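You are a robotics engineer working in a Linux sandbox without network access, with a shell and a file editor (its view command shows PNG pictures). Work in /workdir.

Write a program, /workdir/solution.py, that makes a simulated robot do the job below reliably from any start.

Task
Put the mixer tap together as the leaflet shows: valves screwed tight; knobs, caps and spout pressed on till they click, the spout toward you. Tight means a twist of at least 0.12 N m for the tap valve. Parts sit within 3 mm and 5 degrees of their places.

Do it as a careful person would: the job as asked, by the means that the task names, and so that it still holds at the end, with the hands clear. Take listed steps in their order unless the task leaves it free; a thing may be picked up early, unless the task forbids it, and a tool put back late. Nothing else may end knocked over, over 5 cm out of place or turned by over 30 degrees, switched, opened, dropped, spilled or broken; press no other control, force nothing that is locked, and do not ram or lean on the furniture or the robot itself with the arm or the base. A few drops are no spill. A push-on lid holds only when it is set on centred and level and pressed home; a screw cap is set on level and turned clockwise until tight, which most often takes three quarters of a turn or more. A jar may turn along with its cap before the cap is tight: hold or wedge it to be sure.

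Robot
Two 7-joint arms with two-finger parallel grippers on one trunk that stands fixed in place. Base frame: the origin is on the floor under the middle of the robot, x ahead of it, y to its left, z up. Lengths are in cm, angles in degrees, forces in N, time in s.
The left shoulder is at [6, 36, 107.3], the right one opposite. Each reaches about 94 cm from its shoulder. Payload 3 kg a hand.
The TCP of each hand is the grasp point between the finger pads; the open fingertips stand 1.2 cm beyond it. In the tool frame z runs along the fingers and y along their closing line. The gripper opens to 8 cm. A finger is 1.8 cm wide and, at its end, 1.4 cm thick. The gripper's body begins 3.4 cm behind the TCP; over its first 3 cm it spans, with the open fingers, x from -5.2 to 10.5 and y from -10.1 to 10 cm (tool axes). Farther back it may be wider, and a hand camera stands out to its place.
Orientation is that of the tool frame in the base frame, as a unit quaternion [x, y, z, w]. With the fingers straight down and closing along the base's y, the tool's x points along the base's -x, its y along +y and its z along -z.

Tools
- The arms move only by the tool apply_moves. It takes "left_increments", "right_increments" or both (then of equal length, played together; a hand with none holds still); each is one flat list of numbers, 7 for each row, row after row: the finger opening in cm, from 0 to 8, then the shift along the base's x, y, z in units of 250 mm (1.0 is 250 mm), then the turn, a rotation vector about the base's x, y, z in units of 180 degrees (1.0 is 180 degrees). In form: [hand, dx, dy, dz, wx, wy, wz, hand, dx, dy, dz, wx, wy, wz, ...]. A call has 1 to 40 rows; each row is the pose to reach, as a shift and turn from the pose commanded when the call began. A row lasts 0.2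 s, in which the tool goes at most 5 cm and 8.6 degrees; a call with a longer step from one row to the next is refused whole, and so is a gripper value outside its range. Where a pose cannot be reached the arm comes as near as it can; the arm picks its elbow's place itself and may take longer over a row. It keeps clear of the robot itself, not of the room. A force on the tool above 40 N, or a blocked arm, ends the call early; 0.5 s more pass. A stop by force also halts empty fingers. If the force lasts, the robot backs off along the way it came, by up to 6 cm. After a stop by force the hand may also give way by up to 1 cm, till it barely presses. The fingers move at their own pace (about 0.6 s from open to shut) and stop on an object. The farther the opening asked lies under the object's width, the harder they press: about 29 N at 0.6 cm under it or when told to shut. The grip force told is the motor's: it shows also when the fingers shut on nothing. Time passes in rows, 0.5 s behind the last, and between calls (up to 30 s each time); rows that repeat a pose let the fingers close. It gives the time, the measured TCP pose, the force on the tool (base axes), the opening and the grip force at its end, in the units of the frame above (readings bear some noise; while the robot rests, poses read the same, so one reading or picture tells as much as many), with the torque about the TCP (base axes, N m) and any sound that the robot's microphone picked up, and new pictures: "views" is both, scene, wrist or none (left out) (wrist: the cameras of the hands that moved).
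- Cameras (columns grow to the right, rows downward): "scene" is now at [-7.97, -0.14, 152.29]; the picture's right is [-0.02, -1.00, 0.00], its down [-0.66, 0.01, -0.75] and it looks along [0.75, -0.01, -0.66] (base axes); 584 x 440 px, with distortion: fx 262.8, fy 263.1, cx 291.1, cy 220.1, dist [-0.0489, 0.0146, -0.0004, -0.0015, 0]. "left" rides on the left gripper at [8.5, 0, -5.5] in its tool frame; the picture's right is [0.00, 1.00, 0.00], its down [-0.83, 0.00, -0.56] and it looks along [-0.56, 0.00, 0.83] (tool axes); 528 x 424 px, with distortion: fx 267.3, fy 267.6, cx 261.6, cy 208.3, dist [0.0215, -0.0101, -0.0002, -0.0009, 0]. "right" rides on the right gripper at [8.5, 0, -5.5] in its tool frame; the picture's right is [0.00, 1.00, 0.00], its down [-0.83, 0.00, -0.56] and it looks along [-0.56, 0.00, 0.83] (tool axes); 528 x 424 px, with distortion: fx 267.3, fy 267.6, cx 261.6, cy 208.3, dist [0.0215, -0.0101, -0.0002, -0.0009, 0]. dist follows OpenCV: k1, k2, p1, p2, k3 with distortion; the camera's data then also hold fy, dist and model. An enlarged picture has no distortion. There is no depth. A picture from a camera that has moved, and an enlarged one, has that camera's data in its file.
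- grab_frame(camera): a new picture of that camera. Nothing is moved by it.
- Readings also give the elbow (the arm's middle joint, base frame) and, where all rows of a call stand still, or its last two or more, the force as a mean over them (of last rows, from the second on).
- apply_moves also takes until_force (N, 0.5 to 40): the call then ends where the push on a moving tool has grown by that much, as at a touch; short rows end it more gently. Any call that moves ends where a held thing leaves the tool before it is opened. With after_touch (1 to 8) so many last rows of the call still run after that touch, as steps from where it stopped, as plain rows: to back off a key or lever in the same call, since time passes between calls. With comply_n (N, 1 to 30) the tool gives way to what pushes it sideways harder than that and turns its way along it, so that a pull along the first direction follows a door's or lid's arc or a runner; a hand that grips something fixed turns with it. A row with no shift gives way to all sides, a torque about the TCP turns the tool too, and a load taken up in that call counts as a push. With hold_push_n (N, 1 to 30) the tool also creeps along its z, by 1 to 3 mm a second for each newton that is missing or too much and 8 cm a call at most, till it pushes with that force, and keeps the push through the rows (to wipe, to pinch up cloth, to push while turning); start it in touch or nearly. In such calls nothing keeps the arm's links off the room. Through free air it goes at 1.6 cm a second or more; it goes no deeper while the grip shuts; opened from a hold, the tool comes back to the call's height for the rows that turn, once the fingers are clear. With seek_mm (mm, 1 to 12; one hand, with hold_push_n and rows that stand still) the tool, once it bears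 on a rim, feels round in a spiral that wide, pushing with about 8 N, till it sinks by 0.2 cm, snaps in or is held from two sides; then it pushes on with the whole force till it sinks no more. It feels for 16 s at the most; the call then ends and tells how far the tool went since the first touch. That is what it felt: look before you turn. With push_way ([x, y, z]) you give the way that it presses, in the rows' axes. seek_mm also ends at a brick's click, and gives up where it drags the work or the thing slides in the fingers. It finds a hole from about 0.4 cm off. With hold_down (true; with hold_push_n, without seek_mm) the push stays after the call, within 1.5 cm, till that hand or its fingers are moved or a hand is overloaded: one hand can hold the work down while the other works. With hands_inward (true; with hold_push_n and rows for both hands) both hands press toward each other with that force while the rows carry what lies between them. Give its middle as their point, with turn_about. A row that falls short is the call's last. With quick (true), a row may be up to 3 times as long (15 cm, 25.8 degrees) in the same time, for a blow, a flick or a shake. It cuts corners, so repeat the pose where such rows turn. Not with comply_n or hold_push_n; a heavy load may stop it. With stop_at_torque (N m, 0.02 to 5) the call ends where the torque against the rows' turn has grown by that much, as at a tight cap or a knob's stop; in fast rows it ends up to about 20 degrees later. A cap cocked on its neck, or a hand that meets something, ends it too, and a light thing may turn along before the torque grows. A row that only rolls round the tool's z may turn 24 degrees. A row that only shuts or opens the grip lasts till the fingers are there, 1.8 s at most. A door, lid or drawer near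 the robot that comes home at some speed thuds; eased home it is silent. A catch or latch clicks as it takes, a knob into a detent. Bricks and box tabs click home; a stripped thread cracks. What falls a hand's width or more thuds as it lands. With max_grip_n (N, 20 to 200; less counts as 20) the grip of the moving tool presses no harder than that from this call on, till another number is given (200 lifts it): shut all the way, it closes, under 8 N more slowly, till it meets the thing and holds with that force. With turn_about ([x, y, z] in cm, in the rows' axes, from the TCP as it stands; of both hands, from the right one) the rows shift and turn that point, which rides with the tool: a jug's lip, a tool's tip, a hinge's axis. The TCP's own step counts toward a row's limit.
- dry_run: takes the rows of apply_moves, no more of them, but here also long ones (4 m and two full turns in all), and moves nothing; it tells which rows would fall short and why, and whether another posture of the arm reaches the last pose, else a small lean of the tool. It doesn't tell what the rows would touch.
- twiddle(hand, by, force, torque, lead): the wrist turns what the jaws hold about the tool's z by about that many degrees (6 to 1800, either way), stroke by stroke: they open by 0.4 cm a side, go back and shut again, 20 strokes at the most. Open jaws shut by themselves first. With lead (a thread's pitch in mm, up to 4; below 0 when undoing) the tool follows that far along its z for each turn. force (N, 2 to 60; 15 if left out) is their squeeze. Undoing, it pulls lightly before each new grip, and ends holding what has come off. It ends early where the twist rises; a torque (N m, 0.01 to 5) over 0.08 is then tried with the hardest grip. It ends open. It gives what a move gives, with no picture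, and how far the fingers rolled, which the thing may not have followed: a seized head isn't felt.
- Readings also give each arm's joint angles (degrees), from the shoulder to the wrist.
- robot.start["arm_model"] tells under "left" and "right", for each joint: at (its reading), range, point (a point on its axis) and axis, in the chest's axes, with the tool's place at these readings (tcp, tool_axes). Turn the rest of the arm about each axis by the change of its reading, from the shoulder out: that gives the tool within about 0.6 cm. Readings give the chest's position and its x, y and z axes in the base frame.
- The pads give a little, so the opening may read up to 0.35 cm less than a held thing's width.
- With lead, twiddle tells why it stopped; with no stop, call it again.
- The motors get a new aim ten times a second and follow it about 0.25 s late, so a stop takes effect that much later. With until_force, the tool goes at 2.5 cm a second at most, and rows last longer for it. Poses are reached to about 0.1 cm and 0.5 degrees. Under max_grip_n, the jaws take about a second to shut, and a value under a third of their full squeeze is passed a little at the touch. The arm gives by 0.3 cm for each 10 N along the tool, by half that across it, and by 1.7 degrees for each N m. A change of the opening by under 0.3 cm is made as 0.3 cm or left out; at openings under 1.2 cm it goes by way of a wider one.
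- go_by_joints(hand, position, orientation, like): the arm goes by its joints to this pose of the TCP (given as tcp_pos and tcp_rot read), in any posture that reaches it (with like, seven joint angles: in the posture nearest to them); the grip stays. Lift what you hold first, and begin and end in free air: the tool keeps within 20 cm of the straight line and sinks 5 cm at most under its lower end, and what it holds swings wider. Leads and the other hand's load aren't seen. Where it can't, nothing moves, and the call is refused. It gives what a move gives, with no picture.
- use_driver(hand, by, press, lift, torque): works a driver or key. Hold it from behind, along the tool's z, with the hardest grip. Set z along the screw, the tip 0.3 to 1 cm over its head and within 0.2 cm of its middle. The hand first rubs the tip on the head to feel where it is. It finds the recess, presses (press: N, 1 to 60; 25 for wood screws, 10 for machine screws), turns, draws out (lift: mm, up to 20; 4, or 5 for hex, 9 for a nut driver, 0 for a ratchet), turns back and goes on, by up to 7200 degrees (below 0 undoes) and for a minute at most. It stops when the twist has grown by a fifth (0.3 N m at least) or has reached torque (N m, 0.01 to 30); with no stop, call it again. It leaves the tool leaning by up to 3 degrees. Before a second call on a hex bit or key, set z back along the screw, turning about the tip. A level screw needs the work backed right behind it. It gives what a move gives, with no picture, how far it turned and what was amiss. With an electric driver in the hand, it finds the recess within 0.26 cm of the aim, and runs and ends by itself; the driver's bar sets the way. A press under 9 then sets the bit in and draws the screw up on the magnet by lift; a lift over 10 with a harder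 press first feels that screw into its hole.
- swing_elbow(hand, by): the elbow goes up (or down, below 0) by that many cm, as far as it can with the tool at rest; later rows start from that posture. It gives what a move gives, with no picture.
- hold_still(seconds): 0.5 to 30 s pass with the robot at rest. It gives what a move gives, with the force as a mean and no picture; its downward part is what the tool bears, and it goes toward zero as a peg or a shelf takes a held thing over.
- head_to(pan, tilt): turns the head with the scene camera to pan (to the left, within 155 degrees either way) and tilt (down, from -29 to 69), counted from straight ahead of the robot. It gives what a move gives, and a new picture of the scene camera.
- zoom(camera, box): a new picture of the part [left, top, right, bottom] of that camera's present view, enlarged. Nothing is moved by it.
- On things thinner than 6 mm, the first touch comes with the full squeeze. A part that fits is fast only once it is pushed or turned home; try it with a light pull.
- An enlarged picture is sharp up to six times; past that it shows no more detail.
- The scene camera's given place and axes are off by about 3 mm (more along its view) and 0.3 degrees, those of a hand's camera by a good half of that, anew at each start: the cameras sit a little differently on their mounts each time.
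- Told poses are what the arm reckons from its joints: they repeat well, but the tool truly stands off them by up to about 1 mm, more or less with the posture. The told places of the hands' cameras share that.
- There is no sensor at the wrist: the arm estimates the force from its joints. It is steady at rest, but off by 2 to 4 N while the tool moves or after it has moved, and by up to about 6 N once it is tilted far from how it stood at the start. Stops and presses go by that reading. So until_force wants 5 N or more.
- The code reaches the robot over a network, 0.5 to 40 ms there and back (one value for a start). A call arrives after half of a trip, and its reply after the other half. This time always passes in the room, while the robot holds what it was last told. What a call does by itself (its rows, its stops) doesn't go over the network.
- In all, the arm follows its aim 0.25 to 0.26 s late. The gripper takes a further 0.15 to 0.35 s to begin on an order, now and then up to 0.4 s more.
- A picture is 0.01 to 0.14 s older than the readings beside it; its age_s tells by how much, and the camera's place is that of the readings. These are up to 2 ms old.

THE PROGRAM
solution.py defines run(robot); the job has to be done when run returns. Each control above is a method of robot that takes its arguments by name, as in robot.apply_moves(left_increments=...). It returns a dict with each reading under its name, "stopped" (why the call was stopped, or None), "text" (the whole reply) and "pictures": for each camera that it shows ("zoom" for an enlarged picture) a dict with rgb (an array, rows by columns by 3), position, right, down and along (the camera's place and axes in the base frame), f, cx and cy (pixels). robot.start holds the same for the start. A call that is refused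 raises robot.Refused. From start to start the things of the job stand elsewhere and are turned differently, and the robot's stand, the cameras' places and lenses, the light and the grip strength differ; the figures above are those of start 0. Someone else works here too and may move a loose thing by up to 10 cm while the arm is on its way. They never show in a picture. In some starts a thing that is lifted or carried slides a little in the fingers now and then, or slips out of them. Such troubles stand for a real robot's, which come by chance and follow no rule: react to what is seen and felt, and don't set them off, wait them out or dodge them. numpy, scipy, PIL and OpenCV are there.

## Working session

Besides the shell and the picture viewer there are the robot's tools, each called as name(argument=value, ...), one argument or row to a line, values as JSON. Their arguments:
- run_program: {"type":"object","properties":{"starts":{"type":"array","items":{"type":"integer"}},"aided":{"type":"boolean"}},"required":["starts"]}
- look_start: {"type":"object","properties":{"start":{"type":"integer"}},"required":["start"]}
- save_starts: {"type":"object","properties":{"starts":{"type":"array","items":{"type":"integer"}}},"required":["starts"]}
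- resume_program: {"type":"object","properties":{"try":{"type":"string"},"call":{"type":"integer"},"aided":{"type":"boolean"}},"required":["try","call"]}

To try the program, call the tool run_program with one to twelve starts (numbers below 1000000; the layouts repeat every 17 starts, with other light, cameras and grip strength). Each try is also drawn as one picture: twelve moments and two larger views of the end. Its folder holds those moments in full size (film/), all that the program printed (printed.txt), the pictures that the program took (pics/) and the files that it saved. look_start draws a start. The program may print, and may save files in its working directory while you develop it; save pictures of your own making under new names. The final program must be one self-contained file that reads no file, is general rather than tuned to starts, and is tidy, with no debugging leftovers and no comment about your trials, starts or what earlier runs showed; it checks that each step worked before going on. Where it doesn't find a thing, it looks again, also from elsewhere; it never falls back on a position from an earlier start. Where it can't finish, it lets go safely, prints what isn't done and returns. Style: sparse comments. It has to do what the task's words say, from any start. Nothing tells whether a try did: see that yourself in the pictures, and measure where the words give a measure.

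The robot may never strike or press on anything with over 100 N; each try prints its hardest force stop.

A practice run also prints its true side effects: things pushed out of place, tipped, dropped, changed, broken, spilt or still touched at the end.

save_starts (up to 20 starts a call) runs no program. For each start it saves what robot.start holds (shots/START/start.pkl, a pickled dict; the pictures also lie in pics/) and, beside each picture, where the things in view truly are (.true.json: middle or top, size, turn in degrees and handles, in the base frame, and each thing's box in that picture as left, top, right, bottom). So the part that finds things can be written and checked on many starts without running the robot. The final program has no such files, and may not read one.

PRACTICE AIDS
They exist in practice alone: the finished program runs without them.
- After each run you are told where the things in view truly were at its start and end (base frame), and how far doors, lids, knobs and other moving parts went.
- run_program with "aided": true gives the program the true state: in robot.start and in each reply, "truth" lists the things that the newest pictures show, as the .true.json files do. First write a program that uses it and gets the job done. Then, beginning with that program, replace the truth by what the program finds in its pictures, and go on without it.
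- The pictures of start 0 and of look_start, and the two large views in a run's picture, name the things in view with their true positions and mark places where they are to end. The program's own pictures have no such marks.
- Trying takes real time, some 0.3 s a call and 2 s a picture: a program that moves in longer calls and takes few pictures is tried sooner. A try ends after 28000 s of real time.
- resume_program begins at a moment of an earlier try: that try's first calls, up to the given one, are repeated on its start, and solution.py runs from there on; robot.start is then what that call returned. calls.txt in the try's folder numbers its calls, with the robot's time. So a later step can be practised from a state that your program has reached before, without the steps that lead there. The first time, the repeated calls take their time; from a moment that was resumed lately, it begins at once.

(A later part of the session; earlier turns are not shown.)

```bash
cd /workdir && cat src/60_bench.py src/70_plan.py
```

```text
# ---------------------------------------------------------------- the bench

# A part's post, and its foot's height over the post's shoulder: clear of all, the lowest and the highest at
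# which it is let go, and in the end.
Step = namedtuple("Step", "kind post clear low high home")

STEPS = [Step(INSERT, 0, 0.3, -0.6, -0.1, -4.0), Step(COLLAR, 0, 0.3, -4.0, -2.4, -4.2),
         *(Step(JUMPER, side, 0.3, -1.0, -0.3, -1.2) for side in (1, -1)),
         *(Step(SEAL, side, 1.7, 0.33, 0.6, 0) for side in (1, -1)), Step(RING, 0, 0.3, 0.1, 0.6, 0),
         *(Step(VALVE, side, 1.7, -0.1, 0.35, -0.3) for side in (1, -1)),
         *(Step(SHROUD, side, 4.2, -1.65, -0.8, -1.75) for side in (1, -1)),
         *(Step(KNOB, side, 4.2, 2.6, 3.05, 2.65) for side in (1, -1)),
         Step(RED_CAP, 1, 5.75, 5.25, 5.58, 5.2), Step(BLUE_CAP, -1, 5.75, 5.25, 5.58, 5.2),
         Step(SPOUT, 0, 0.4, -1.65, -1.2, -1.72)]


def slab(length, width, top, corner=0.0):
    pts = grid(length, width, 0, step=0.25)
    beyond = np.maximum(np.abs(pts[:, :2]) - [length - corner, width - corner], 0)
    return pts[np.linalg.norm(beyond, axis=1) <= corner + 0.01] + top * Z


POSTS = {1: SIDE_POST, 0: CENTRE_POST, -1: SIDE_POST}
TAP_SKIN = np.vstack([slab(4.75, 11.5, BOARD), slab(2.5, 10.25, BODY, 2.5)])
RACK_SKIN = np.vstack([slab(11, 4.5, RACK) - 7.6 * X, slab(7, 0.5, RIDGE) - 10 * X, slab(2.25, 2.25, SOCKET, 2.25)])


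class Thing:
    """A part, which is held, fitted by a step, or else loose. Its pose is None while it isn't known."""

    def __init__(self, kind):
        self.kind = kind
        self.pose = self.held = self.step = None
        self.rough = self.sighted = False
        self.misses, self.blocked = 0, []

    @property
    def loose(self):
        return self.held is None and self.step is None

    @property
    def middle(self):
        return self.pose.apply(self.kind.middle)

    def blocks(self, tool):
        """How often the hand has failed to get down to the thing in much this pose."""
        return sum(norm(tool.p - b.p) < 2 and min(norm(tool.r - b.r), norm(tool.r - b.r @ turn(Z, 180))) < 0.6
                   for b in self.blocked)


class Bench:
    """What is known to stand on the table."""

    def __init__(self, tap):
        self.tap, self.table = tap, tap.p[2]
        self.things = [Thing(kind) for kind in KIT]
        self.rack = None
        self.clutter = Relief(self.table)
        self.spots, self.places = (tap.apply(grid(23, 45, 0, step=step)) for step in (0.39, 2))

    def post(self, side):
        return self.tap @ Pose(seat(side))

    def goal(self, step, height):
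        """A part's pose on its post; the spout's outlet points to the side of the dots."""
        return self.post(step.post) @ Pose(height * Z, turn(Z, 180))

    def standing(self, without=None):
        return [t for t in self.things if t is not without and t.held is None and t.pose is not None]

    def missing(self):
        return [t for t in self.things if t.loose and t.pose is None]

    def stack(self, side):
        return [t for t in self.things if t.step and t.step.post == side]

    def points(self, without=None, post=None):
        pts = [self.tap.apply(TAP_SKIN)] + [self.post(s).apply(POSTS[s].skin()) for s in POSTS if s != post]
        pts += [t.pose.apply(t.kind.skin) for t in self.standing(without) if t not in self.stack(post)]
        return np.vstack(pts + ([self.rack.apply(RACK_SKIN)] if self.rack else []))

    def relief(self, without=None, post=None):
        relief = Relief(self.table)
        relief.heights[:] = self.clutter.heights
        relief.add(self.points(without, post))
        return relief

    def screens(self, point, without=None):
        """The things that may hide what lies at the point."""
        near = [t for t in self.standing(without) if norm((t.middle - point)[:2]) < 12]
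        return [(self.tap, TAP)] + [(t.pose, t.kind.shape) for t in near]

    def release_height(self, step, grip):
        """How low the part can be brought before the hand meets what is on the post."""
        shoulder = self.post(step.post).p[2]
        rims = np.vstack([POSTS[step.post].profile] +
                         [t.kind.shape.profile + [0, t.pose.p[2] - shoulder] for t in self.stack(step.post)])
        pts = grip.pose.apply(Gripper(1.3 if step.kind.soft else grip.width).skin())
        over = np.linalg.norm(pts[:, None, :2], axis=2) < rims[:, 0] + 0.15
        margin = np.where(np.arange(len(pts)) < len(pts) - len(PALM_SKIN), 0.06, 0.4)
        return max(step.low, ((rims[:, 1] - (pts[:, 2] - margin)[:, None])[over]).max(initial=-99))

    def levels(self):
        """Spots on the table, and on the tops that a falling part may come to rest on."""
        board = grid(4.3, 11, 0, step=0.39)
        tops = [board[np.abs(board[:, 0]) > 2.7] + BOARD * Z, grid(2, 9, 0, step=0.39) + BODY * Z]
        rack = [self.rack.apply(grid(11, 4.3, 0, step=0.39) + [-7.6, 0, RACK])] if self.rack else []
        return [self.spots] + [self.tap.apply(top) for top in tops] + rack

    def sightings(self, view, fallen):
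        """Places at which the view may show missing things, as (merit, kind, pose), the best first."""
        view.screens.append((self.tap, TAP))
        kinds = dict.fromkeys(t.kind for t in self.missing())
        found = [(merit, kind, pose) for kind in kinds for merit, pose in find_parts(view, kind, self.levels(), fallen)]
        return sorted(found, key=lambda f: -f[0])

    def claimant(self, kind, pose):
        """The missing thing that a part at this pose would be, unless another is known to be there."""
        for thing in self.standing():
            apart = 3.4 if thing.kind.colour == kind.colour == "grey" and SPOUT not in (kind, thing.kind) else 1.4
            if norm(thing.middle - pose.apply(kind.middle)) < apart:
                return None
        return next((t for t in self.missing() if t.kind is kind), None)

    def align_rack(self):
        """The spout stands at one end of the rack and points away from the rings."""
        spout = self.things[-1]
        if spout.loose and spout.pose and upright(spout.pose) and spout.pose.p[2] < self.table + 2:
            rings = [t.pose.p for t in self.standing() if t.kind.shape is O_RING and t.loose
                     and t.pose.p[2] > self.table + 1.8 and norm((t.pose.p - spout.pose.p)[:2]) < 17]
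            way = spout.pose.p - np.mean(rings, 0) if rings else spout.pose.r[:, 0]
            self.rack = Pose([*spout.pose.p[:2], self.table], turn(Z, bearing(way)))
            if angle(spout.pose.r[:, 0], self.rack.r[:, 0]) > 20:
                spout.pose = self.rack @ Pose(SOCKET_FLOOR * Z, turn(Y, 2))
            for ring in [t for t in self.things if t.kind.shape is O_RING and self.on_rack(t)]:
                ring.pose = Pose(ring.pose.p, swing(Z, ring.pose.axis) @ self.rack.r)

    def on_rack(self, thing):
        if not (self.rack and thing.loose and thing.pose):
            return False
        x, y, z = self.rack.local(thing.pose.p)
        if thing.kind is SPOUT:
            return abs(x) < 4 and abs(y) < 2 and z > 1 and upright(thing.pose)
        return thing.kind.shape is O_RING and -19 < x < 0 and abs(y) < 2 and z > 1.9 and thing.pose.axis[2] > 0.99

    def over_ridge(self, thing, tool):
        """Whether jaws that close on a racked ring reach over the ridge that it lies on."""
        return (thing.kind.shape is O_RING and self.on_rack(thing)
                and abs(tool.r[:, 1] @ self.rack.r[:, 0]) > (0.12 if thing.kind.soft else 0.6))

    def shift_rack(self, shift):
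        for thing in [t for t in self.things if self.on_rack(t)]:
            thing.pose += shift
        self.rack += shift

    def free_spots(self, without, count):
        """Bare places on the table between the robot and the tap, where a part may be set down."""
        relief = self.relief(without)
        spots = self.tap.apply(grid(15, 30, 0, step=1.5))
        gaps = relief.gap(spots[:, None] + np.vstack([circle(2), circle(4, 20)]) + 0.1 * Z)
        cost = np.maximum(np.hypot(spots[:, 0], np.abs(spots[:, 1]) + 36), 70) + 8 * (3 - gaps)
        chosen = []
        for spot in spots[np.argsort(cost)][np.sort(cost) < 110]:
            if len(chosen) < count and all(norm(spot - other) > 7 for other in chosen):
                chosen.append(spot)
        return chosen
# ---------------------------------------------------------------- planning

Way = namedtuple("Way", "cost action hand grip tool")
HOVER, ASTRIDE = 6.0, 5.6
RELAY, HAND_OVER, HOPELESS = 8.0, 12.0, 90.0


def cheapest(ways):
    return min(ways, key=lambda way: way.cost, default=Way(np.inf, None, None, None, None))


class Planner:
    """Chooses the hands, grips and detours that bring one thing to its place."""

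    def __init__(self, bench, hands, step, thing):
        self.bench, self.hands, self.step, self.thing, self.kind = bench, hands, step, thing, step.kind
        self.here, self.there = bench.relief(thing), bench.relief(thing, step.post)
        self.fits, self.spared = {}, {}

    def ways(self, action, hand, grip, poses, relief, hover=HOVER):
        """For each pose of the part the best way to have it there with this grip."""
        turns = spins(self.kind, poses[0])
        tools = [pose @ spin @ grip.pose for pose in poses for spin in turns]
        slack = 0.3 * Z * leaning(self.kind, poses[0])
        cost = hand.rate([tool + slack for tool in tools], grip.wide, relief, hover)
        if poses[0] is self.thing.pose:
            cost += [8 * self.bench.over_ridge(self.thing, tool) + 20 * self.thing.blocks(tool) for tool in tools]
        eyes = np.array([tool.apply(CAMERA.p) + hover * Z for tool in tools])
        aims = np.repeat([pose.apply(self.kind.middle) for pose in poses], len(turns), axis=0)
        sights = aims[:, None] + np.linspace(0.2, 0.8, 15)[:, None] * (eyes - aims)[:, None]
        cost = (cost + 6 * (relief.gap(sights) < 0.5)).reshape(len(poses), -1)
        return [Way(row.min(), action, hand, grip, tools[i * len(turns) + row.argmin()]) for i, row in enumerate(cost)]

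    def direct(self, hand, grip):
        if (hand, grip) not in self.fits:
            height, way = self.bench.release_height(self.step, grip), cheapest([])
            if height <= self.step.high and grip.tilt <= {VALVE: 8, SPOUT: 85, INSERT: 85}.get(self.kind, 50):
                goal = self.bench.goal(self.step, height)
                way = self.ways("fit", hand, grip, [goal], self.there, self.step.clear + 2.5 - height)[0]
            self.fits[hand, grip] = way._replace(cost=way.cost + grip.cost)
        return self.fits[hand, grip]

    def handed(self, hand, grip):
        other, ways = self.hands[hand is self.hands[0]], []
        for second in top_grips(self.kind):
            cost = HAND_OVER + self.direct(other, second).cost
            for a in (0,) if self.kind is SPOUT else (0, 90, 180, 270) if cost < HOPELESS else ():
                spun = Grip(self.kind, Pose(0 * Z, turn(Z, a)) @ second.pose)
                gap = hand_gap(grip, spun)
                if gap > 0.1:
                    ways.append(Way(cost + cramp(gap), "hand over", other, spun, None))
        return cheapest(ways)

    def finish(self, hand, grip):
        if grip.rough:
            return cheapest([])
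        way = self.direct(hand, grip)
        return way if way.cost < HAND_OVER else cheapest([way, self.handed(hand, grip)])

    def takes(self, poses):
        """For each pose, all ways to pick the part up there."""
        columns = [self.ways("pick", hand, grip, poses, self.here)
                   for hand in self.hands for grip in grips_on(self.kind, poses[0])]
        return [[way._replace(cost=way.cost + way.grip.cost) for way in row if way.cost < HOPELESS]
                for row in zip(*columns)]

    def awkward(self, hand, tries):
        """Cost, tool pose and opening for rows of heading, tilt, roll, shifts along x and y, and depth."""
        kind, pose = self.kind, self.thing.pose
        skin = pose.apply(kind.skin[::5])
        floor, height = skin[:, 2].min(), np.ptp(skin[:, 2])
        lowest, highest = (kind.tips, max(kind.tips, height - 0.6)) if upright(pose) else (0.15, 0.3)
        tools, penalties = [], []
        for way, tilt, roll, ahead, side, share in tries:
            askew = 90 if abs(pose.axis[2]) > 0.94 else angle(heading(way + 90), pose.axis * [1, 1, 0])
            askew = min(askew, 180 - askew)
            centre = pose.apply(kind.middle if askew < 15 or kind is not VALVE else 1.4 * Z)
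            tool = from_above(lowest + share * (highest - lowest), tilt)
            ahead *= 0.45 if abs(tilt) < 15 or ahead * tilt < 0 else 0.15
            side *= (3.6 - kind.shape.radius) * (upright(pose) and height < 1.5 * kind.shape.radius)
            tools.append(Pose([*centre[:2], floor], turn(Z, way)) @
                         (about(tool, tool.p, turn(X, roll)) + [ahead, side, 0]))
            penalties.append(abs(tilt) / 14 + abs(roll) / 2.5 + 8 * abs(ahead) + 2.5 * abs(side) +
                             1.5 * share * (highest - lowest) +
                             np.interp(askew, [10, 16, 44, 52, 90], [6, 200, 200, 5, 0]))
        pos, rot = np.array([t.p for t in tools]), np.array([t.r for t in tools])
        local = (skin - pos[:, None]) @ rot
        between = (np.abs(local[..., 0]) < 1.6) & (local[..., 2] < 1.8)
        openings = 2 * np.where(between, np.abs(local[..., 1]), 0).max(1) + 0.8
        room = np.concatenate([self.here.room(pos[k], rot[k], FINE_SKIN + openings[k, None, None] / 2 * FINE_SPREAD)
                               for k in np.array_split(np.arange(len(pos)), len(pos) // 30)])
        beyond = np.maximum(hand.arm.overreach(pos, rot), 0) + np.maximum(openings - 8, 0)
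        return cramp(room) + penalties + 100 * beyond, tools, openings

    def wedged(self, hand):
        """Searches at random for a way to a part that the usual grips can't get at."""
        if norm((self.thing.middle - hand.arm.shoulder)[:2]) > 92:
            return cheapest([])
        random = np.random.default_rng(0)
        low, high = np.array([[-20, -50, -12, -1, -1, 0], [380, 50, 12, 1, 1, 1]])
        tries = random.uniform(low, high, (900, 6))
        for spread in (0.1, 0.07, 0.05, 0.04, 0.03, 0.02, 0.01, 0):
            cost, tools, openings = self.awkward(hand, tries)
            best = np.argsort(cost)[:80]
            if spread < 0.06:
                cost[best] += np.minimum(hand.rate([tools[i] for i in best], 0, self.here, arm_only=True), 150)
                best = best[np.argsort(cost[best])]
            tries = np.repeat(tries[best[:20]], 15, axis=0)
            noise = spread * random.normal(size=tries.shape) * (np.arange(len(tries)) % 15 > 0)[:, None]
            tries = np.clip(tries + noise * (high - low) * [0.5, 1, 2, 3, 2, 2], low, high)
        tool, rough = tools[best[0]], not upright(self.thing.pose)
        held = tool.inverse() @ self.thing.pose
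        grip = Grip(self.kind, (held if rough else centred(self.kind, held)).inverse(), 4, rough)
        grip.wide = openings[best[0]]
        note("wedged", hand.name, cost[best[0]], tries[0], openings[best[0]])
        return Way(cost[best[0]] + grip.cost, "pick", hand, grip, tool)

    def picks(self):
        ways = self.takes([self.thing.pose])[0]
        if cheapest(ways).cost > 14 and self.kind not in (SEAL, RING, SPOUT):
            ways += [self.wedged(hand) for hand in self.hands]
        return sorted((way for way in ways if way.cost < HOPELESS), key=lambda way: way.cost)

    def spares(self, rest):
        """Poses in which the part may be set down on the way, and the cost from each of them on."""
        if self.kind is SPOUT:
            poses = [self.bench.goal(self.step, -1.56) @ Pose(0 * Z, turn(Z, a)) for a in range(0, 360, 30)]
        else:
            poses = [resting(self.kind, r) + spot for spot in self.bench.free_spots(self.thing, 10)
                     for r in turned(rest, 45)]
        return poses, [min((way.cost + self.finish(way.hand, way.grip).cost for way in row), default=np.inf)
                       for row in (self.takes(poses) if poses else [])]

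    def relayed(self, hand, grip):
        rest = self.kind.usual_rest
        if abs(grip.tilt - angle(rest.axis, Z)) > 50 or grip.rough:
            rest = self.kind.rest_near(angle(self.thing.pose.axis, Z))
        if rest not in self.spared:
            self.spared[rest] = self.spares(rest)
        poses, costs = self.spared[rest]
        if not poses:
            return cheapest([])
        lowest = (poses[0] @ grip.pose).apply(Gripper(grip.wide).skin()[:-len(PALM_SKIN)])[:, 2].min()
        lift = max(0, self.bench.table + 0.03 - lowest) * Z
        ways = self.ways("set down", hand, grip, [pose + lift for pose in poses], self.here)
        return cheapest(way._replace(cost=way.cost + RELAY + cost) for way, cost in zip(ways, costs))

    def needless(self, cost):
        return cost < RELAY + 4 + HAND_OVER * (not upright(self.thing.pose))

    def onward(self, hand, grip):
        """What to do next with the part in this hand."""
        way = self.finish(hand, grip)
        return way if self.needless(way.cost) else cheapest([way, self.relayed(hand, grip)])

    def begin(self, follows=None):
        """How to pick the part up, with the cost of all that follows."""
        best, picks = cheapest([]), self.picks()
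        for follow in follows or (self.finish, self.relayed):
            for way in picks:
                if way.cost < best.cost:
                    best = cheapest([best, way._replace(cost=way.cost + follow(way.hand, way.grip).cost)])
            if self.needless(best.cost):
                break
        return best

    def astride(self, middle, direction):
        """The best way to have the open jaws on either side of a ring, closing along a direction."""
        ways = []
        for hand, grip in itertools.product(self.hands, top_grips(self.kind)):
            offsets = np.array([0, 15, -15, 30, -30] * 2)
            tools = [Pose(middle, turn(Z, bearing(direction) + a)) @ grip.pose for a in offsets + np.repeat([90, -90], 5)]
            cost = hand.rate(tools, ASTRIDE, self.there) + np.abs(offsets) / 5 + grip.cost
            ways.append(Way(cost.min(), "nudge", hand, grip, tools[cost.argmin()]))
        return cheapest(ways)

    def meetings(self, giver, way):
        """Poses of the giving hand, low over bare table, at which the other can take the part; the best first."""
        held, taker = giver.load.held, way.hand
        heights = (20, 26) if self.kind is SPOUT else (12, 17, 22)
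        tries = list(itertools.product(self.bench.free_spots(self.thing, 5), heights, (60, 90, 120, -60, -90, -120),
                                       (-85, -60, -45, 45, 60, 85), (0,) if self.kind is VALVE else (0, 45, -45, 90)))
        tools = [Pose(spot + height * Z, turn(Z, yaw) @ turn(Y, tilt) @ DOWN @ turn(Z, roll))
                 for spot, height, yaw, tilt, roll in tries]
        takes = [tool @ held @ way.grip.pose for tool in tools]
        cost = giver.rate(tools, giver.opening + 2, self.here, 0) + taker.rate(takes, way.grip.wide, self.here, 0)
        order = [i for i in np.argsort(cost)[:60] if cost[i] < HOPELESS]
        if not order:
            return []
        links = [hand.arm.links(hand.arm.solve(np.array([poses[i].p for i in order]),
                                               np.array([poses[i].r for i in order]))[0])[:, :6]
                 for hand, poses in ((giver, tools), (taker, takes))]
        apart = np.linalg.norm(links[0][:, :, None] - links[1][:, None], axis=3).min((1, 2))
        cost = cost[order] + 2 * np.maximum(28 - apart, 0) + [tools[i].p[2] / 10 for i in order]
        return [tools[order[i]] for i in np.argsort(cost)]
```

```bash
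cd /workdir && cat src/75_scout.py src/80_job.py
```

```text
# ---------------------------------------------------------------- looking round

class Overview:
    """The scene camera's view, enlarged piece by piece as it is needed."""

    def __init__(self, robot, pan, tilt):
        self.robot, self.aim, self.tiles = robot, (pan, tilt), {}
        self.plain = View(robot.head_to(pan=pan, tilt=tilt)["pictures"]["scene"])

    def of(self, px):
        cell = self.plain.size / 6
        first, last = np.clip(np.array([px.min(0), px.max(0)]) // cell, 0, 5).astype(int)
        keys = list(itertools.product(range(first[0], last[0] + 1), range(first[1], last[1] + 1)))
        for key in keys:
            if key not in self.tiles:
                box = np.clip([key * cell - 2, key * cell + cell + 2], 0, self.plain.size).ravel()
                tile = self.robot.zoom(camera="scene", box=box.tolist())["pictures"]["zoom"]
                left, top, right, bottom = box.astype(int)
                exposure = tile["rgb"].mean() / self.plain.rgb[top:bottom, left:right].mean()
                self.tiles[key] = dict(tile, rgb=np.minimum(tile["rgb"] / exposure, 255).astype(np.uint8))
        return panorama([self.tiles[key] for key in keys])

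    def around(self, tap):
        view = self.of(self.plain.project(tap.apply(grid(20, 40, 0, step=10))))
        view.ground = tap.apply(grid(16, 30, 0, step=0.5))
        return view


class Scout:
    """Moves the hands out of each other's way and finds the things on the table."""

    def __init__(self, robot):
        readings = dict(robot.start)
        self.robot = robot
        self.hands = [Hand(robot, readings, name) for name in ("left", "right")]
        self.bench = self.aim = self.scene_shift = None
        self.examined = []

    def other(self, hand):
        return self.hands[hand is self.hands[0]]

    def parking(self, hand):
        side = 1 if hand is self.hands[0] else -1
        return Pose([38, 58 * side, 111], turn(Z, 35 * side) @ DOWN)

    def parked(self, hand):
        return norm(hand.pose.p - self.parking(hand).p) < 2

    def go(self, hand, goal):
        relief, other = self.bench.relief() if self.bench else Relief(0), self.other(hand)
        relief.heights = np.maximum(relief.heights, relief.table + 4)
        if self.bench and not self.parked(other):
            relief.add(other.pose.apply(np.vstack([other.skin(), FINE_SKIN])))
        hand.travel(goal, relief)

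    def park(self, *hands):
        for hand in sorted(hands, key=lambda h: h.load is not None):
            if not self.parked(hand):
                self.go(hand, self.parking(hand))

    def lookout(self, point, slant=0, hands=None, ways=range(0, 360, 30)):
        """Brings a hand's camera to so many degrees off straight above the point; gives that hand, if any can."""
        sight, relief, options = np.array([-np.sin(np.radians(25)), 0, np.cos(np.radians(25))]), self.bench.relief(), []
        for hand in hands or [h for h in self.hands if h.load is None]:
            tries = list(itertools.product((23, 29, 37), ways, (0, 12, 24, 36)))
            rots = [turn(Z, way) @ turn(Y, 25 - off) @ DOWN for _, way, off in tries]
            tools = [Pose(point - rot @ (far * sight + CAMERA.p), rot) for rot, (far, _, _) in zip(rots, tries)]
            cost = 2 * hand.rate(tools, 8, relief, 0) + [far / 3 + abs(off - slant) / 6 for far, _, off in tries]
            options.append(Way(cost.min() + 2 * self.parked(hand), "look", hand, None, tools[cost.argmin()]))
        way = cheapest(options)
        if way.cost > 50:
            return None
        self.park(self.other(way.hand))
        way.hand.grip = 8.0
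        self.go(way.hand, way.tool)
        return way.hand

    def find_bench(self):
        """Finds the tap with the scene camera and measures it with the hands' cameras."""
        for aim in ((0, 48), (35, 48), (-35, 48), (0, 30), (0, 64)):
            overview = Overview(self.robot, *aim)
            seen = find_tap(overview.of(overview.plain.size * np.array([[0.4], [0.6]])))
            if seen:
                break
        else:
            raise Trouble("the tap isn't in sight")
        self.aim, view = aim, overview.around(seen)
        self.bench = Bench(seen)
        self.bench.clutter = clutter(view, seen, self.bench.points())
        middle, across = seen.apply(SIDE * Z), bearing(seen.r[:, 1])
        views = [hand.look(middle, 11) for hand in self.hands for ways in (0, 180)
                 if self.lookout(middle, 36, [hand], across + ways + np.array([-30, 0, 30]))]
        sight = unit(middle - view.pos)
        _, tap = search(views, TAP, [seen + d * sight for d in np.arange(-2.4, 2.5, 0.3)], grid(0.8, 0.8, 0, step=0.1), 0.1)
        support, tap = max((refine(views, TAP, tap + dz * Z, [3, 3, 3, 0, 0, 3], reaches=(4, 3, 3, 2, 2, 2))
                            for dz in (-0.4, -0.2, 0, 0.2, 0.4)), key=lambda fit: fit[0])
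        note("tap", support, seen.p, tap.p, bearing(tap.r[:, 0]), [refine(views[i:i + 2], TAP, tap, [3, 3, 3, 0, 0, 3], reaches=(3, 2))[1].p for i in (0, 2) if views[i:]], pics=drawn(views, TAP, tap))
        if len(views) < 2 or support < 0.25:
            raise Trouble("the tap can't be measured")
        seen = Pose(view.on_level(view.project(middle), tap.p[2] + SIDE) - SIDE * Z, tap.r)
        self.scene_shift = tap.p - refine([view], TAP, seen, [3, 3, 0, 0, 0, 3], reaches=(4, 3, 2))[1].p
        view.pos = view.pos + self.scene_shift
        rough, self.bench = self.bench.clutter, Bench(tap)
        self.bench.clutter = rough
        self.take_stock(view)
        for hand in self.hands[::-1]:
            self.feel_height(hand)
        self.hunt(self.hidden(view))
        self.bench.clutter = clutter(view, tap, self.bench.points())
        note("clutter", pics=[(View(dict(rgb=cv2.resize(view.rgb, None, fx=.25, fy=.25, interpolation=cv2.INTER_AREA), position=view.pos, right=view.axes[0], down=view.axes[1], along=view.axes[2], f=view.f / 4, cx=view.c[0] / 4, cy=view.c[1] / 4)), np.array([[x + 5, y - 85, tap.p[2]] for y, x in np.argwhere(self.bench.clutter.heights[::8, ::8] > 0)]).reshape(-1, 3))])
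        note("survey", [t.kind.name for t in self.bench.missing()], pics=[(View(dict(rgb=cv2.resize(view.rgb, None, fx=.5, fy=.5), position=view.pos, right=view.axes[0], down=view.axes[1], along=view.axes[2], f=view.f / 2, cx=view.c[0] / 2, cy=view.c[1] / 2)),)])

    def feel_height(self, hand):
        """Touches a post with the shut fingertips, to set right how high the hand reckons it is."""
        tools = [self.bench.post(side) @ Pose((LIP + 1.2 + 0.014 * tilt) * Z, turn(Z, a) @ turn(Y, tilt) @ DOWN)
                 for tilt in (0, 5) for side in POSTS for a in range(0, 360, 30)]
        cost = hand.rate([t + 2 * Z for t in tools], 0, self.bench.relief()) + [angle(t.axis, -Z) for t in tools]
        if cost.min() < 30:
            tool, hand.grip = tools[cost.argmin()], 0.0
            self.park(self.other(hand))
            self.go(hand, tool + 3 * Z)
            hand.jaws(0)
            hand.line(tool + 0.6 * Z, step=1)
            for depth in (0.25, 0.5, 0.75):
                hand.play(rows_through([hand.pose, tool + -depth * Z], 0.1) + [tool + -depth * Z])
                error = hand.pose.p[2] - tool.p[2]
                note("feel", hand.name, angle(tool.axis, -Z), depth, error, hand.reading("wrist_force"), self.bench.table + error)
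                if error + depth > 0.15:
                    hand.height_error += error
                    break
            hand.line(hand.pose + 4 * Z)
            hand.grip = 8.0

    def take_stock(self, view, fallen=False):
        """Gives the missing things the places at which the view shows them."""
        bench, tries = self.bench, 0
        for merit, kind, pose in bench.sightings(view, fallen):
            least, middle = 0.22 if kind.colour == "brass" or kind is SPOUT else 0.33, pose.apply(kind.middle)
            if fallen:
                known = any(k is kind and norm(p - middle) < 1.5 for k, p in self.examined)
                if known or merit < 0.18 or tries > 2 or not bench.claimant(kind, pose):
                    continue
                self.examined.append((kind, middle))
                note("maybe", kind.name, merit, middle, pose.axis)
                tries, least, (merit, pose) = tries + 1, 0.28, self.examine(kind, pose)
            thing = bench.claimant(kind, pose)
            if thing and merit > least:
                thing.pose, thing.sighted = resting(kind, pose), False
                note("found", kind.name, merit, pose.p, pose.axis)
        bench.align_rack()

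    def examine(self, kind, pose):
        """The support and pose of a part near the given pose, from views all round it."""
        middle, views = pose.apply(kind.middle), []
        for way in (0, 120, 240):
            hand = self.lookout(middle, 30, ways=way + np.array([-40, 0, 40]))
            if hand:
                views.append(hand.look(middle, kind.size + 2.5))
                views[-1].screens += self.bench.screens(middle)
        support, pose = locate(views, kind, pose, self.bench.levels()) if views else (0.0, pose)
        note("fallen", kind.name, support, pose.apply(kind.middle), angle(pose.axis, Z), views and tru(self.hands[0], kind, pose), pics=drawn(views, kind.shape, pose))
        return support, pose

    def hidden(self, view):
        """Weights for a hunt: high where the view can't show the table."""
        places = self.bench.places + Z
        view.screens = [(self.bench.tap, TAP)] + [(t.pose, t.kind.shape) for t in self.bench.standing()]
        weights = np.where(view.blocked(places), 1.0, 0.01)
        racked = [t for t in self.bench.things if t.loose and (t.kind.shape is O_RING or t.kind is SPOUT)]
        known = [t.pose.p for t in racked if t.pose]
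        if 0 < len(known) < len(racked):
            weights += 3.0 * (np.linalg.norm(places - np.mean(known, 0), axis=1) < 9)
        return weights

    def hunt(self, weights, fallen=False, looks=12):
        """Looks down on the likeliest places until nothing is missing."""
        bench = self.bench
        near = np.exp(-(np.linalg.norm(bench.places[:, None] - bench.places[::3], axis=2) / 9) ** 2)
        for _ in range(looks):
            if not bench.missing() or weights.max() < 1e-3:
                return
            centre = bench.places[::3][np.argmax(weights @ near)]
            weights[np.linalg.norm(bench.places - centre, axis=1) < 7] *= 0.02
            hand = self.lookout(centre)
            if hand:
                view = hand.look(centre, 13)
                note("hunt", centre, [t.kind.name for t in bench.missing()], pics=[(view,)])
                self.take_stock(view, fallen)
                weights[view.inside(view.project(bench.places), 40) & ~view.blocked(bench.places + Z)] = 0

    def look_near(self, clue):
        self.examined.clear()
        self.hunt(self.nearness(clue), True, 2)

    def nearness(self, clue):
        return np.exp(-(np.linalg.norm((self.bench.places - clue)[:, :2], axis=1) / 8) ** 2)

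    def look_everywhere(self, clue):
        self.park(*self.hands)
        view = Overview(self.robot, *self.aim).around(self.bench.tap)
        view.pos = view.pos + self.scene_shift
        self.take_stock(view, True)
        self.hunt(self.hidden(view) + self.nearness(clue), True)
# ---------------------------------------------------------------- handling parts

class Handler(Scout):
    """Picks parts up, sets them down and passes them from hand to hand."""

    def __init__(self, robot):
        super().__init__(robot)
        self.clue = None
        self.failed_meetings = []

    def holder(self):
        return next((hand for hand in self.hands if hand.load), None)

    def lose(self, thing, why):
        """Marks a thing as missing, to be looked for near where it was."""
        for hand in self.hands:
            if hand.load is thing:
                hand.load, thing.pose = None, hand.pose @ thing.held
                hand.jaws(hand.opening + 1.2)
        self.clue = thing.middle
        thing.pose = thing.held = thing.step = None
        raise Trouble(f"the {thing.kind.name} {why}")

    def check_load(self, hand):
        if hand.load and (hand.dropped or hand.opening < hand.least_opening):
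            self.lose(hand.load, "slipped out of the hand")

    def go(self, hand, goal):
        try:
            super().go(hand, goal)
        finally:
            self.check_load(hand)

    def sight(self, hand, thing):
        """Measures where a loose thing lies, from just above it."""
        kind, bench = thing.kind, self.bench
        view = hand.look(thing.middle, kind.size + 1.2)
        view.screens += bench.screens(thing.middle, thing)
        support, pose = settle([view], kind.shape, thing.pose, 1.1)
        if kind is SPOUT and upright(pose):
            support, pose = max((refine([view], kind.shape, about(pose, pose.p, turn(Z, a)), [0.3, 0.3, 0.05, 3, 3, 5])
                                 for a in range(-20, 21, 4)), key=lambda fit: fit[0])
        note("sight", kind.name, support, pose.p, pose.p - thing.pose.p, pose.axis, tru(hand, kind, pose), pics=drawn([view], kind.shape, pose))
        if support < (0.27 if upright(pose) else 0.2):
            for other in [t for t in bench.things if t is not thing and bench.on_rack(t) and bench.on_rack(thing)]:
                other.pose = None
            self.lose(thing, "is no longer where it was")
        if bench.on_rack(thing):
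            bench.shift_rack((pose.p - thing.pose.p) * [1, 1, 0])
        thing.pose, thing.sighted = resting(kind, pose), True

    def sight_neighbours(self, hand, thing):
        bench = self.bench
        near = [t for t in bench.standing(thing) if t.loose and not t.sighted and not bench.on_rack(t)
                and norm(t.middle - thing.middle) < 11]
        view = hand.look(thing.middle, 13) if near else None
        for other in near:
            view.screens = [(hand.pose, Gripper(hand.opening))] + bench.screens(other.middle, other)
            if shown_share(view, other.kind.shape, other.pose) > 0.8:
                support, pose = settle([view], other.kind.shape, other.pose, 0.7, (4, 3, 2))
                note("neighbour", other.kind.name, support, pose.p - other.pose.p, tru(hand, other.kind, pose), pics=drawn([view], other.kind.shape, pose))
                if support > 0.35:
                    other.pose, other.sighted = resting(other.kind, pose), True

    def room_for(self, hand, thing, tool):
        pos, rot = tool.p[None], tool.r[None]
        if hand.arm.overreach(pos, rot)[0] > 0.3:
            return -1.0
        return self.bench.relief(thing).room(pos, rot, FINE_SKIN + hand.grip / 2 * FINE_SPREAD)[0]

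    def pick(self, thing, way):
        """Picks the thing up, unless a close look calls for a new plan."""
        hand, kind, grip, planned, known = way.hand, thing.kind, way.grip, thing.pose, thing.sighted
        self.park(self.other(hand))
        hand.grip = min(grip.wide, 8.0)
        expected = self.room_for(hand, thing, way.tool)
        self.go(hand, way.tool + HOVER * Z)
        self.sight(hand, thing)
        if expected < 1.5:
            self.sight_neighbours(hand, thing)
        tool = thing.pose @ planned.inverse() @ way.tool
        room = self.room_for(hand, thing, tool)
        if room < (min(0.1, expected - 0.05) if known else min(0.5, expected)):
            note("replan", room, expected)
            return
        if kind.shape is O_RING:
            tool += (0.1 if self.bench.over_ridge(thing, tool) else -0.07) * Z
        hand.mind_forearm(tool, self.bench.relief(thing))
        hand.line(tool + 4 * Z, hold=0)
        hand.land(tool + -0.1 * min(thing.misses, 2) * Z)
        note("down", hand.pose.p - tool.p, room, hand.reading("wrist_force"), self.bench.over_ridge(thing, tool))
        if not hand.at(tool, 0.35):
            thing.blocked.append(tool)
            raise Trouble(f"the hand didn't get down to the {kind.name}")
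        hand.shut(grip.width)
        note("grip", hand.opening, grip.width, hand.reading("grip_force"))
        least, most = (1.19, 3.1) if kind.soft else (1.6, 5) if grip.rough else (grip.width - 0.55, grip.width + 0.5)
        if not max(least, 0.25) < hand.opening < most:
            thing.misses += 1
            hand.jaws(grip.wide)
            raise Trouble(f"the jaws didn't close on the {kind.name}")
        held = hand.pose.inverse() @ thing.pose
        thing.rough = grip.rough
        hand.take_on(thing, held if grip.rough else centred(kind, held))
        if kind is SPOUT and upright(thing.pose):
            self.draw_spout(hand, thing.pose)
        else:
            hand.line(hand.pose + 3 * Z, step=1.5)
        self.check_load(hand)

    def draw_spout(self, hand, pose):
        """The spout jams in its socket and lifts the rack, unless it is tipped back and rocked."""
        start, centre, thing = hand.pose, pose.apply(1.05 * Z), hand.load
        tipped = about(start, centre, turn(pose.r[:, 1], -2) @ swing(pose.axis, Z))
        hand.line(tipped)
        hand.play([about(tipped, centre, turn(pose.r[:, 0], 2 * np.sin(i * np.pi / 4))) + i / 12 * Z
                   for i in (*range(33), 32)])
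        self.check_load(hand)
        if pose.p[2] < self.bench.table + 2:
            lifted = hand.pose @ thing.held
            view = hand.look(lifted.apply(2 * Z), 5)
            view.screens.append((lifted, SPOUT.shape))
            along, stays = (search([view], SPOUT_SOCKET, [p], grid(0.3, 0.3, 0.2, step=0.1), 0.05)[0]
                            for p in (lifted, Pose(pose.p)))
            note("rack", along, stays, pics=[(view,)])
            if along > max(stays, 0.12):
                hand.descend(tipped, 10, 0.3)
                hand.line(start)
                self.let_go(hand)
                raise Trouble("the rack came up with the spout")
        hand.line(hand.pose + 2 * Z, step=1)

    def study(self, hand):
        """Measures how a rigid part sits in the hand, if its body shows, and gives the part's pose."""
        self.check_load(hand)
        thing = hand.load
        kind, shape, pose = thing.kind, thing.kind.shape, hand.pose @ thing.held
        if kind.soft:
            return pose
        if kind is SPOUT and abs(thing.held.r[1, 1]) > 0.95:
            view = hand.look(pose.apply(3.5 * Z), 5)
        else:
            view = hand.look(pose.apply(kind.middle), kind.size + 0.8)
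        if np.sum(outline(view, shape, pose, 0.3)[0][:, 2] < shape.top) < 10:
            return pose
        axes, reaches = hand.pose.r, (12, 8, 6, 4, 3, 2)
        poses = [about(pose, pose.p, turn(pose.axis, a)) for a in (range(0, 60, 10) if kind is VALVE else (0,))]
        _, near = search([view], shape, poses, grid(0.15, 0, 0, step=0.03) @ axes.T, 0.03)
        support, near = refine([view], shape, near, [0.1, 0.05, 0.02, 1, 1, 3], axes, reaches)
        pad = hand.pose.apply(PAD)
        poses = [about(near, pad, turn(axes[:, 1], a)) for a in range(-24, 25, 4)]
        _, far = search([view], shape, poses, grid(0.8, 0, 0.8, step=0.05) @ axes.T, 0.04)
        better, far = refine([view], shape, far, [0.3, 0.05, 0.3, 1, 5, 3], axes, reaches)
        i = hand.pose.inverse()
        note("held", kind.name, hand.opening, thing.held.p, support, (i @ near).p, (i @ near).axis, better, (i @ far).p, (i @ far).axis, tru(hand, kind, near), "x", axes[:, 0], pics=drawn([view], shape, near) + drawn([view], shape, far))
        if better > max(0.3, (1.1 if norm(far.p - near.p) > 0.25 else 1.4) * support):
            note("slid", far.p - pose.p)
            pose = far
        elif support > 0.15:
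            pose = near
        thing.held = hand.pose.inverse() @ pose
        return pose

    def let_go(self, hand):
        thing = hand.load
        for opening in (2.2, 2.8, 3.7) if thing.kind.soft else (hand.opening + 0.4, hand.opening + 1.2):
            hand.jaws(opening)
        thing.pose, thing.held, thing.sighted, hand.load = hand.pose @ thing.held, None, False, None

    def set_down(self, way):
        hand, thing = way.hand, way.hand.load
        planned = way.tool @ thing.held
        self.go(hand, way.tool + 3 * Z)
        pose = hand.pose @ thing.held if thing.rough else self.study(hand)
        tool = about(hand.pose, pose.p, swing(pose.axis, planned.axis)) + (planned.p - pose.p)
        hand.descend(tool + 0.08 * Z, 8, 0.7)
        self.check_load(hand)
        self.let_go(hand)
        thing.pose = planned + (self.bench.table - planned.apply(thing.kind.skin)[:, 2].min()) * Z * upright(planned)
        hand.line(hand.pose + 4 * Z)

    def hand_over(self, planner, way):
        taker, giver = way.hand, self.other(way.hand)
        thing, kind = giver.load, giver.load.kind
        meeting = next((m for m in planner.meetings(giver, way)
                        if all(norm(m.p - f.p) > 9 or norm(m.r - f.r) > 0.6 for f in self.failed_meetings)), None)
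        if meeting is None:
            self.failed_meetings.clear()
            raise Trouble("the hands can't meet")
        note("meet", meeting.p, meeting.axis, meeting.r[:, 0])
        self.failed_meetings.append(meeting)
        self.go(giver, meeting)
        self.study(giver)
        pose = giver.pose @ centred(kind, thing.held)
        taker.grip = min(way.grip.wide, 8.0)
        tool = pose @ way.grip.pose
        self.go(taker, tool + -12 * tool.axis)
        try:
            pose = self.take(taker, giver, way.grip, pose)
        except Trouble:
            taker.jaws(way.grip.wide)
            taker.line(tool + -12 * tool.axis)
            raise
        self.failed_meetings.pop()
        taker.take_on(thing, centred(kind, taker.pose.inverse() @ pose))
        giver.load, thing.pose = None, Pose(thing.pose.p)
        giver.jaws(giver.opening + 1.6)
        giver.line(giver.pose + -9 * giver.pose.axis)
        self.park(giver)

    def take(self, taker, giver, grip, pose):
        """Closes one hand on the part that the other offers; gives the part's pose."""
        kind, tool = giver.load.kind, pose @ grip.pose
        taker.line(tool + -4 * tool.axis)
        self.check_load(giver)
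        view = taker.look(pose.apply(kind.middle), kind.size + 1.1)
        view.screens.append((giver.pose, Gripper(giver.opening)))
        offered = giver.pose @ giver.load.held
        _, seen = search([view], kind.shape, [offered], grid(0.4, 0.4, 0.4, step=0.05), 0.04)
        support, seen = refine([view], kind.shape, seen, [0.15, 0.15, 0.15, 1, 1, 1])
        note("offer", support, seen.p - offered.p, seen.axis - offered.axis, pics=drawn([view], kind.shape, seen))
        if support > 0.2:
            pose = seen @ offered.inverse() @ pose
        tool = pose @ grip.pose
        taker.line(tool + -2.5 * tool.axis, hold=0)
        taker.line(tool, step=1.5, until_force=10)
        if not taker.at(tool, 0.3):
            raise Trouble("the hands didn't meet")
        taker.shut(grip.width)
        note("took", taker.opening, taker.reading("wrist_force"), giver.reading("wrist_force"))
        if abs(taker.opening - grip.width + 0.1) > 0.35:
            raise Trouble(f"the other hand didn't get hold of the {kind.name}")
        return pose
```

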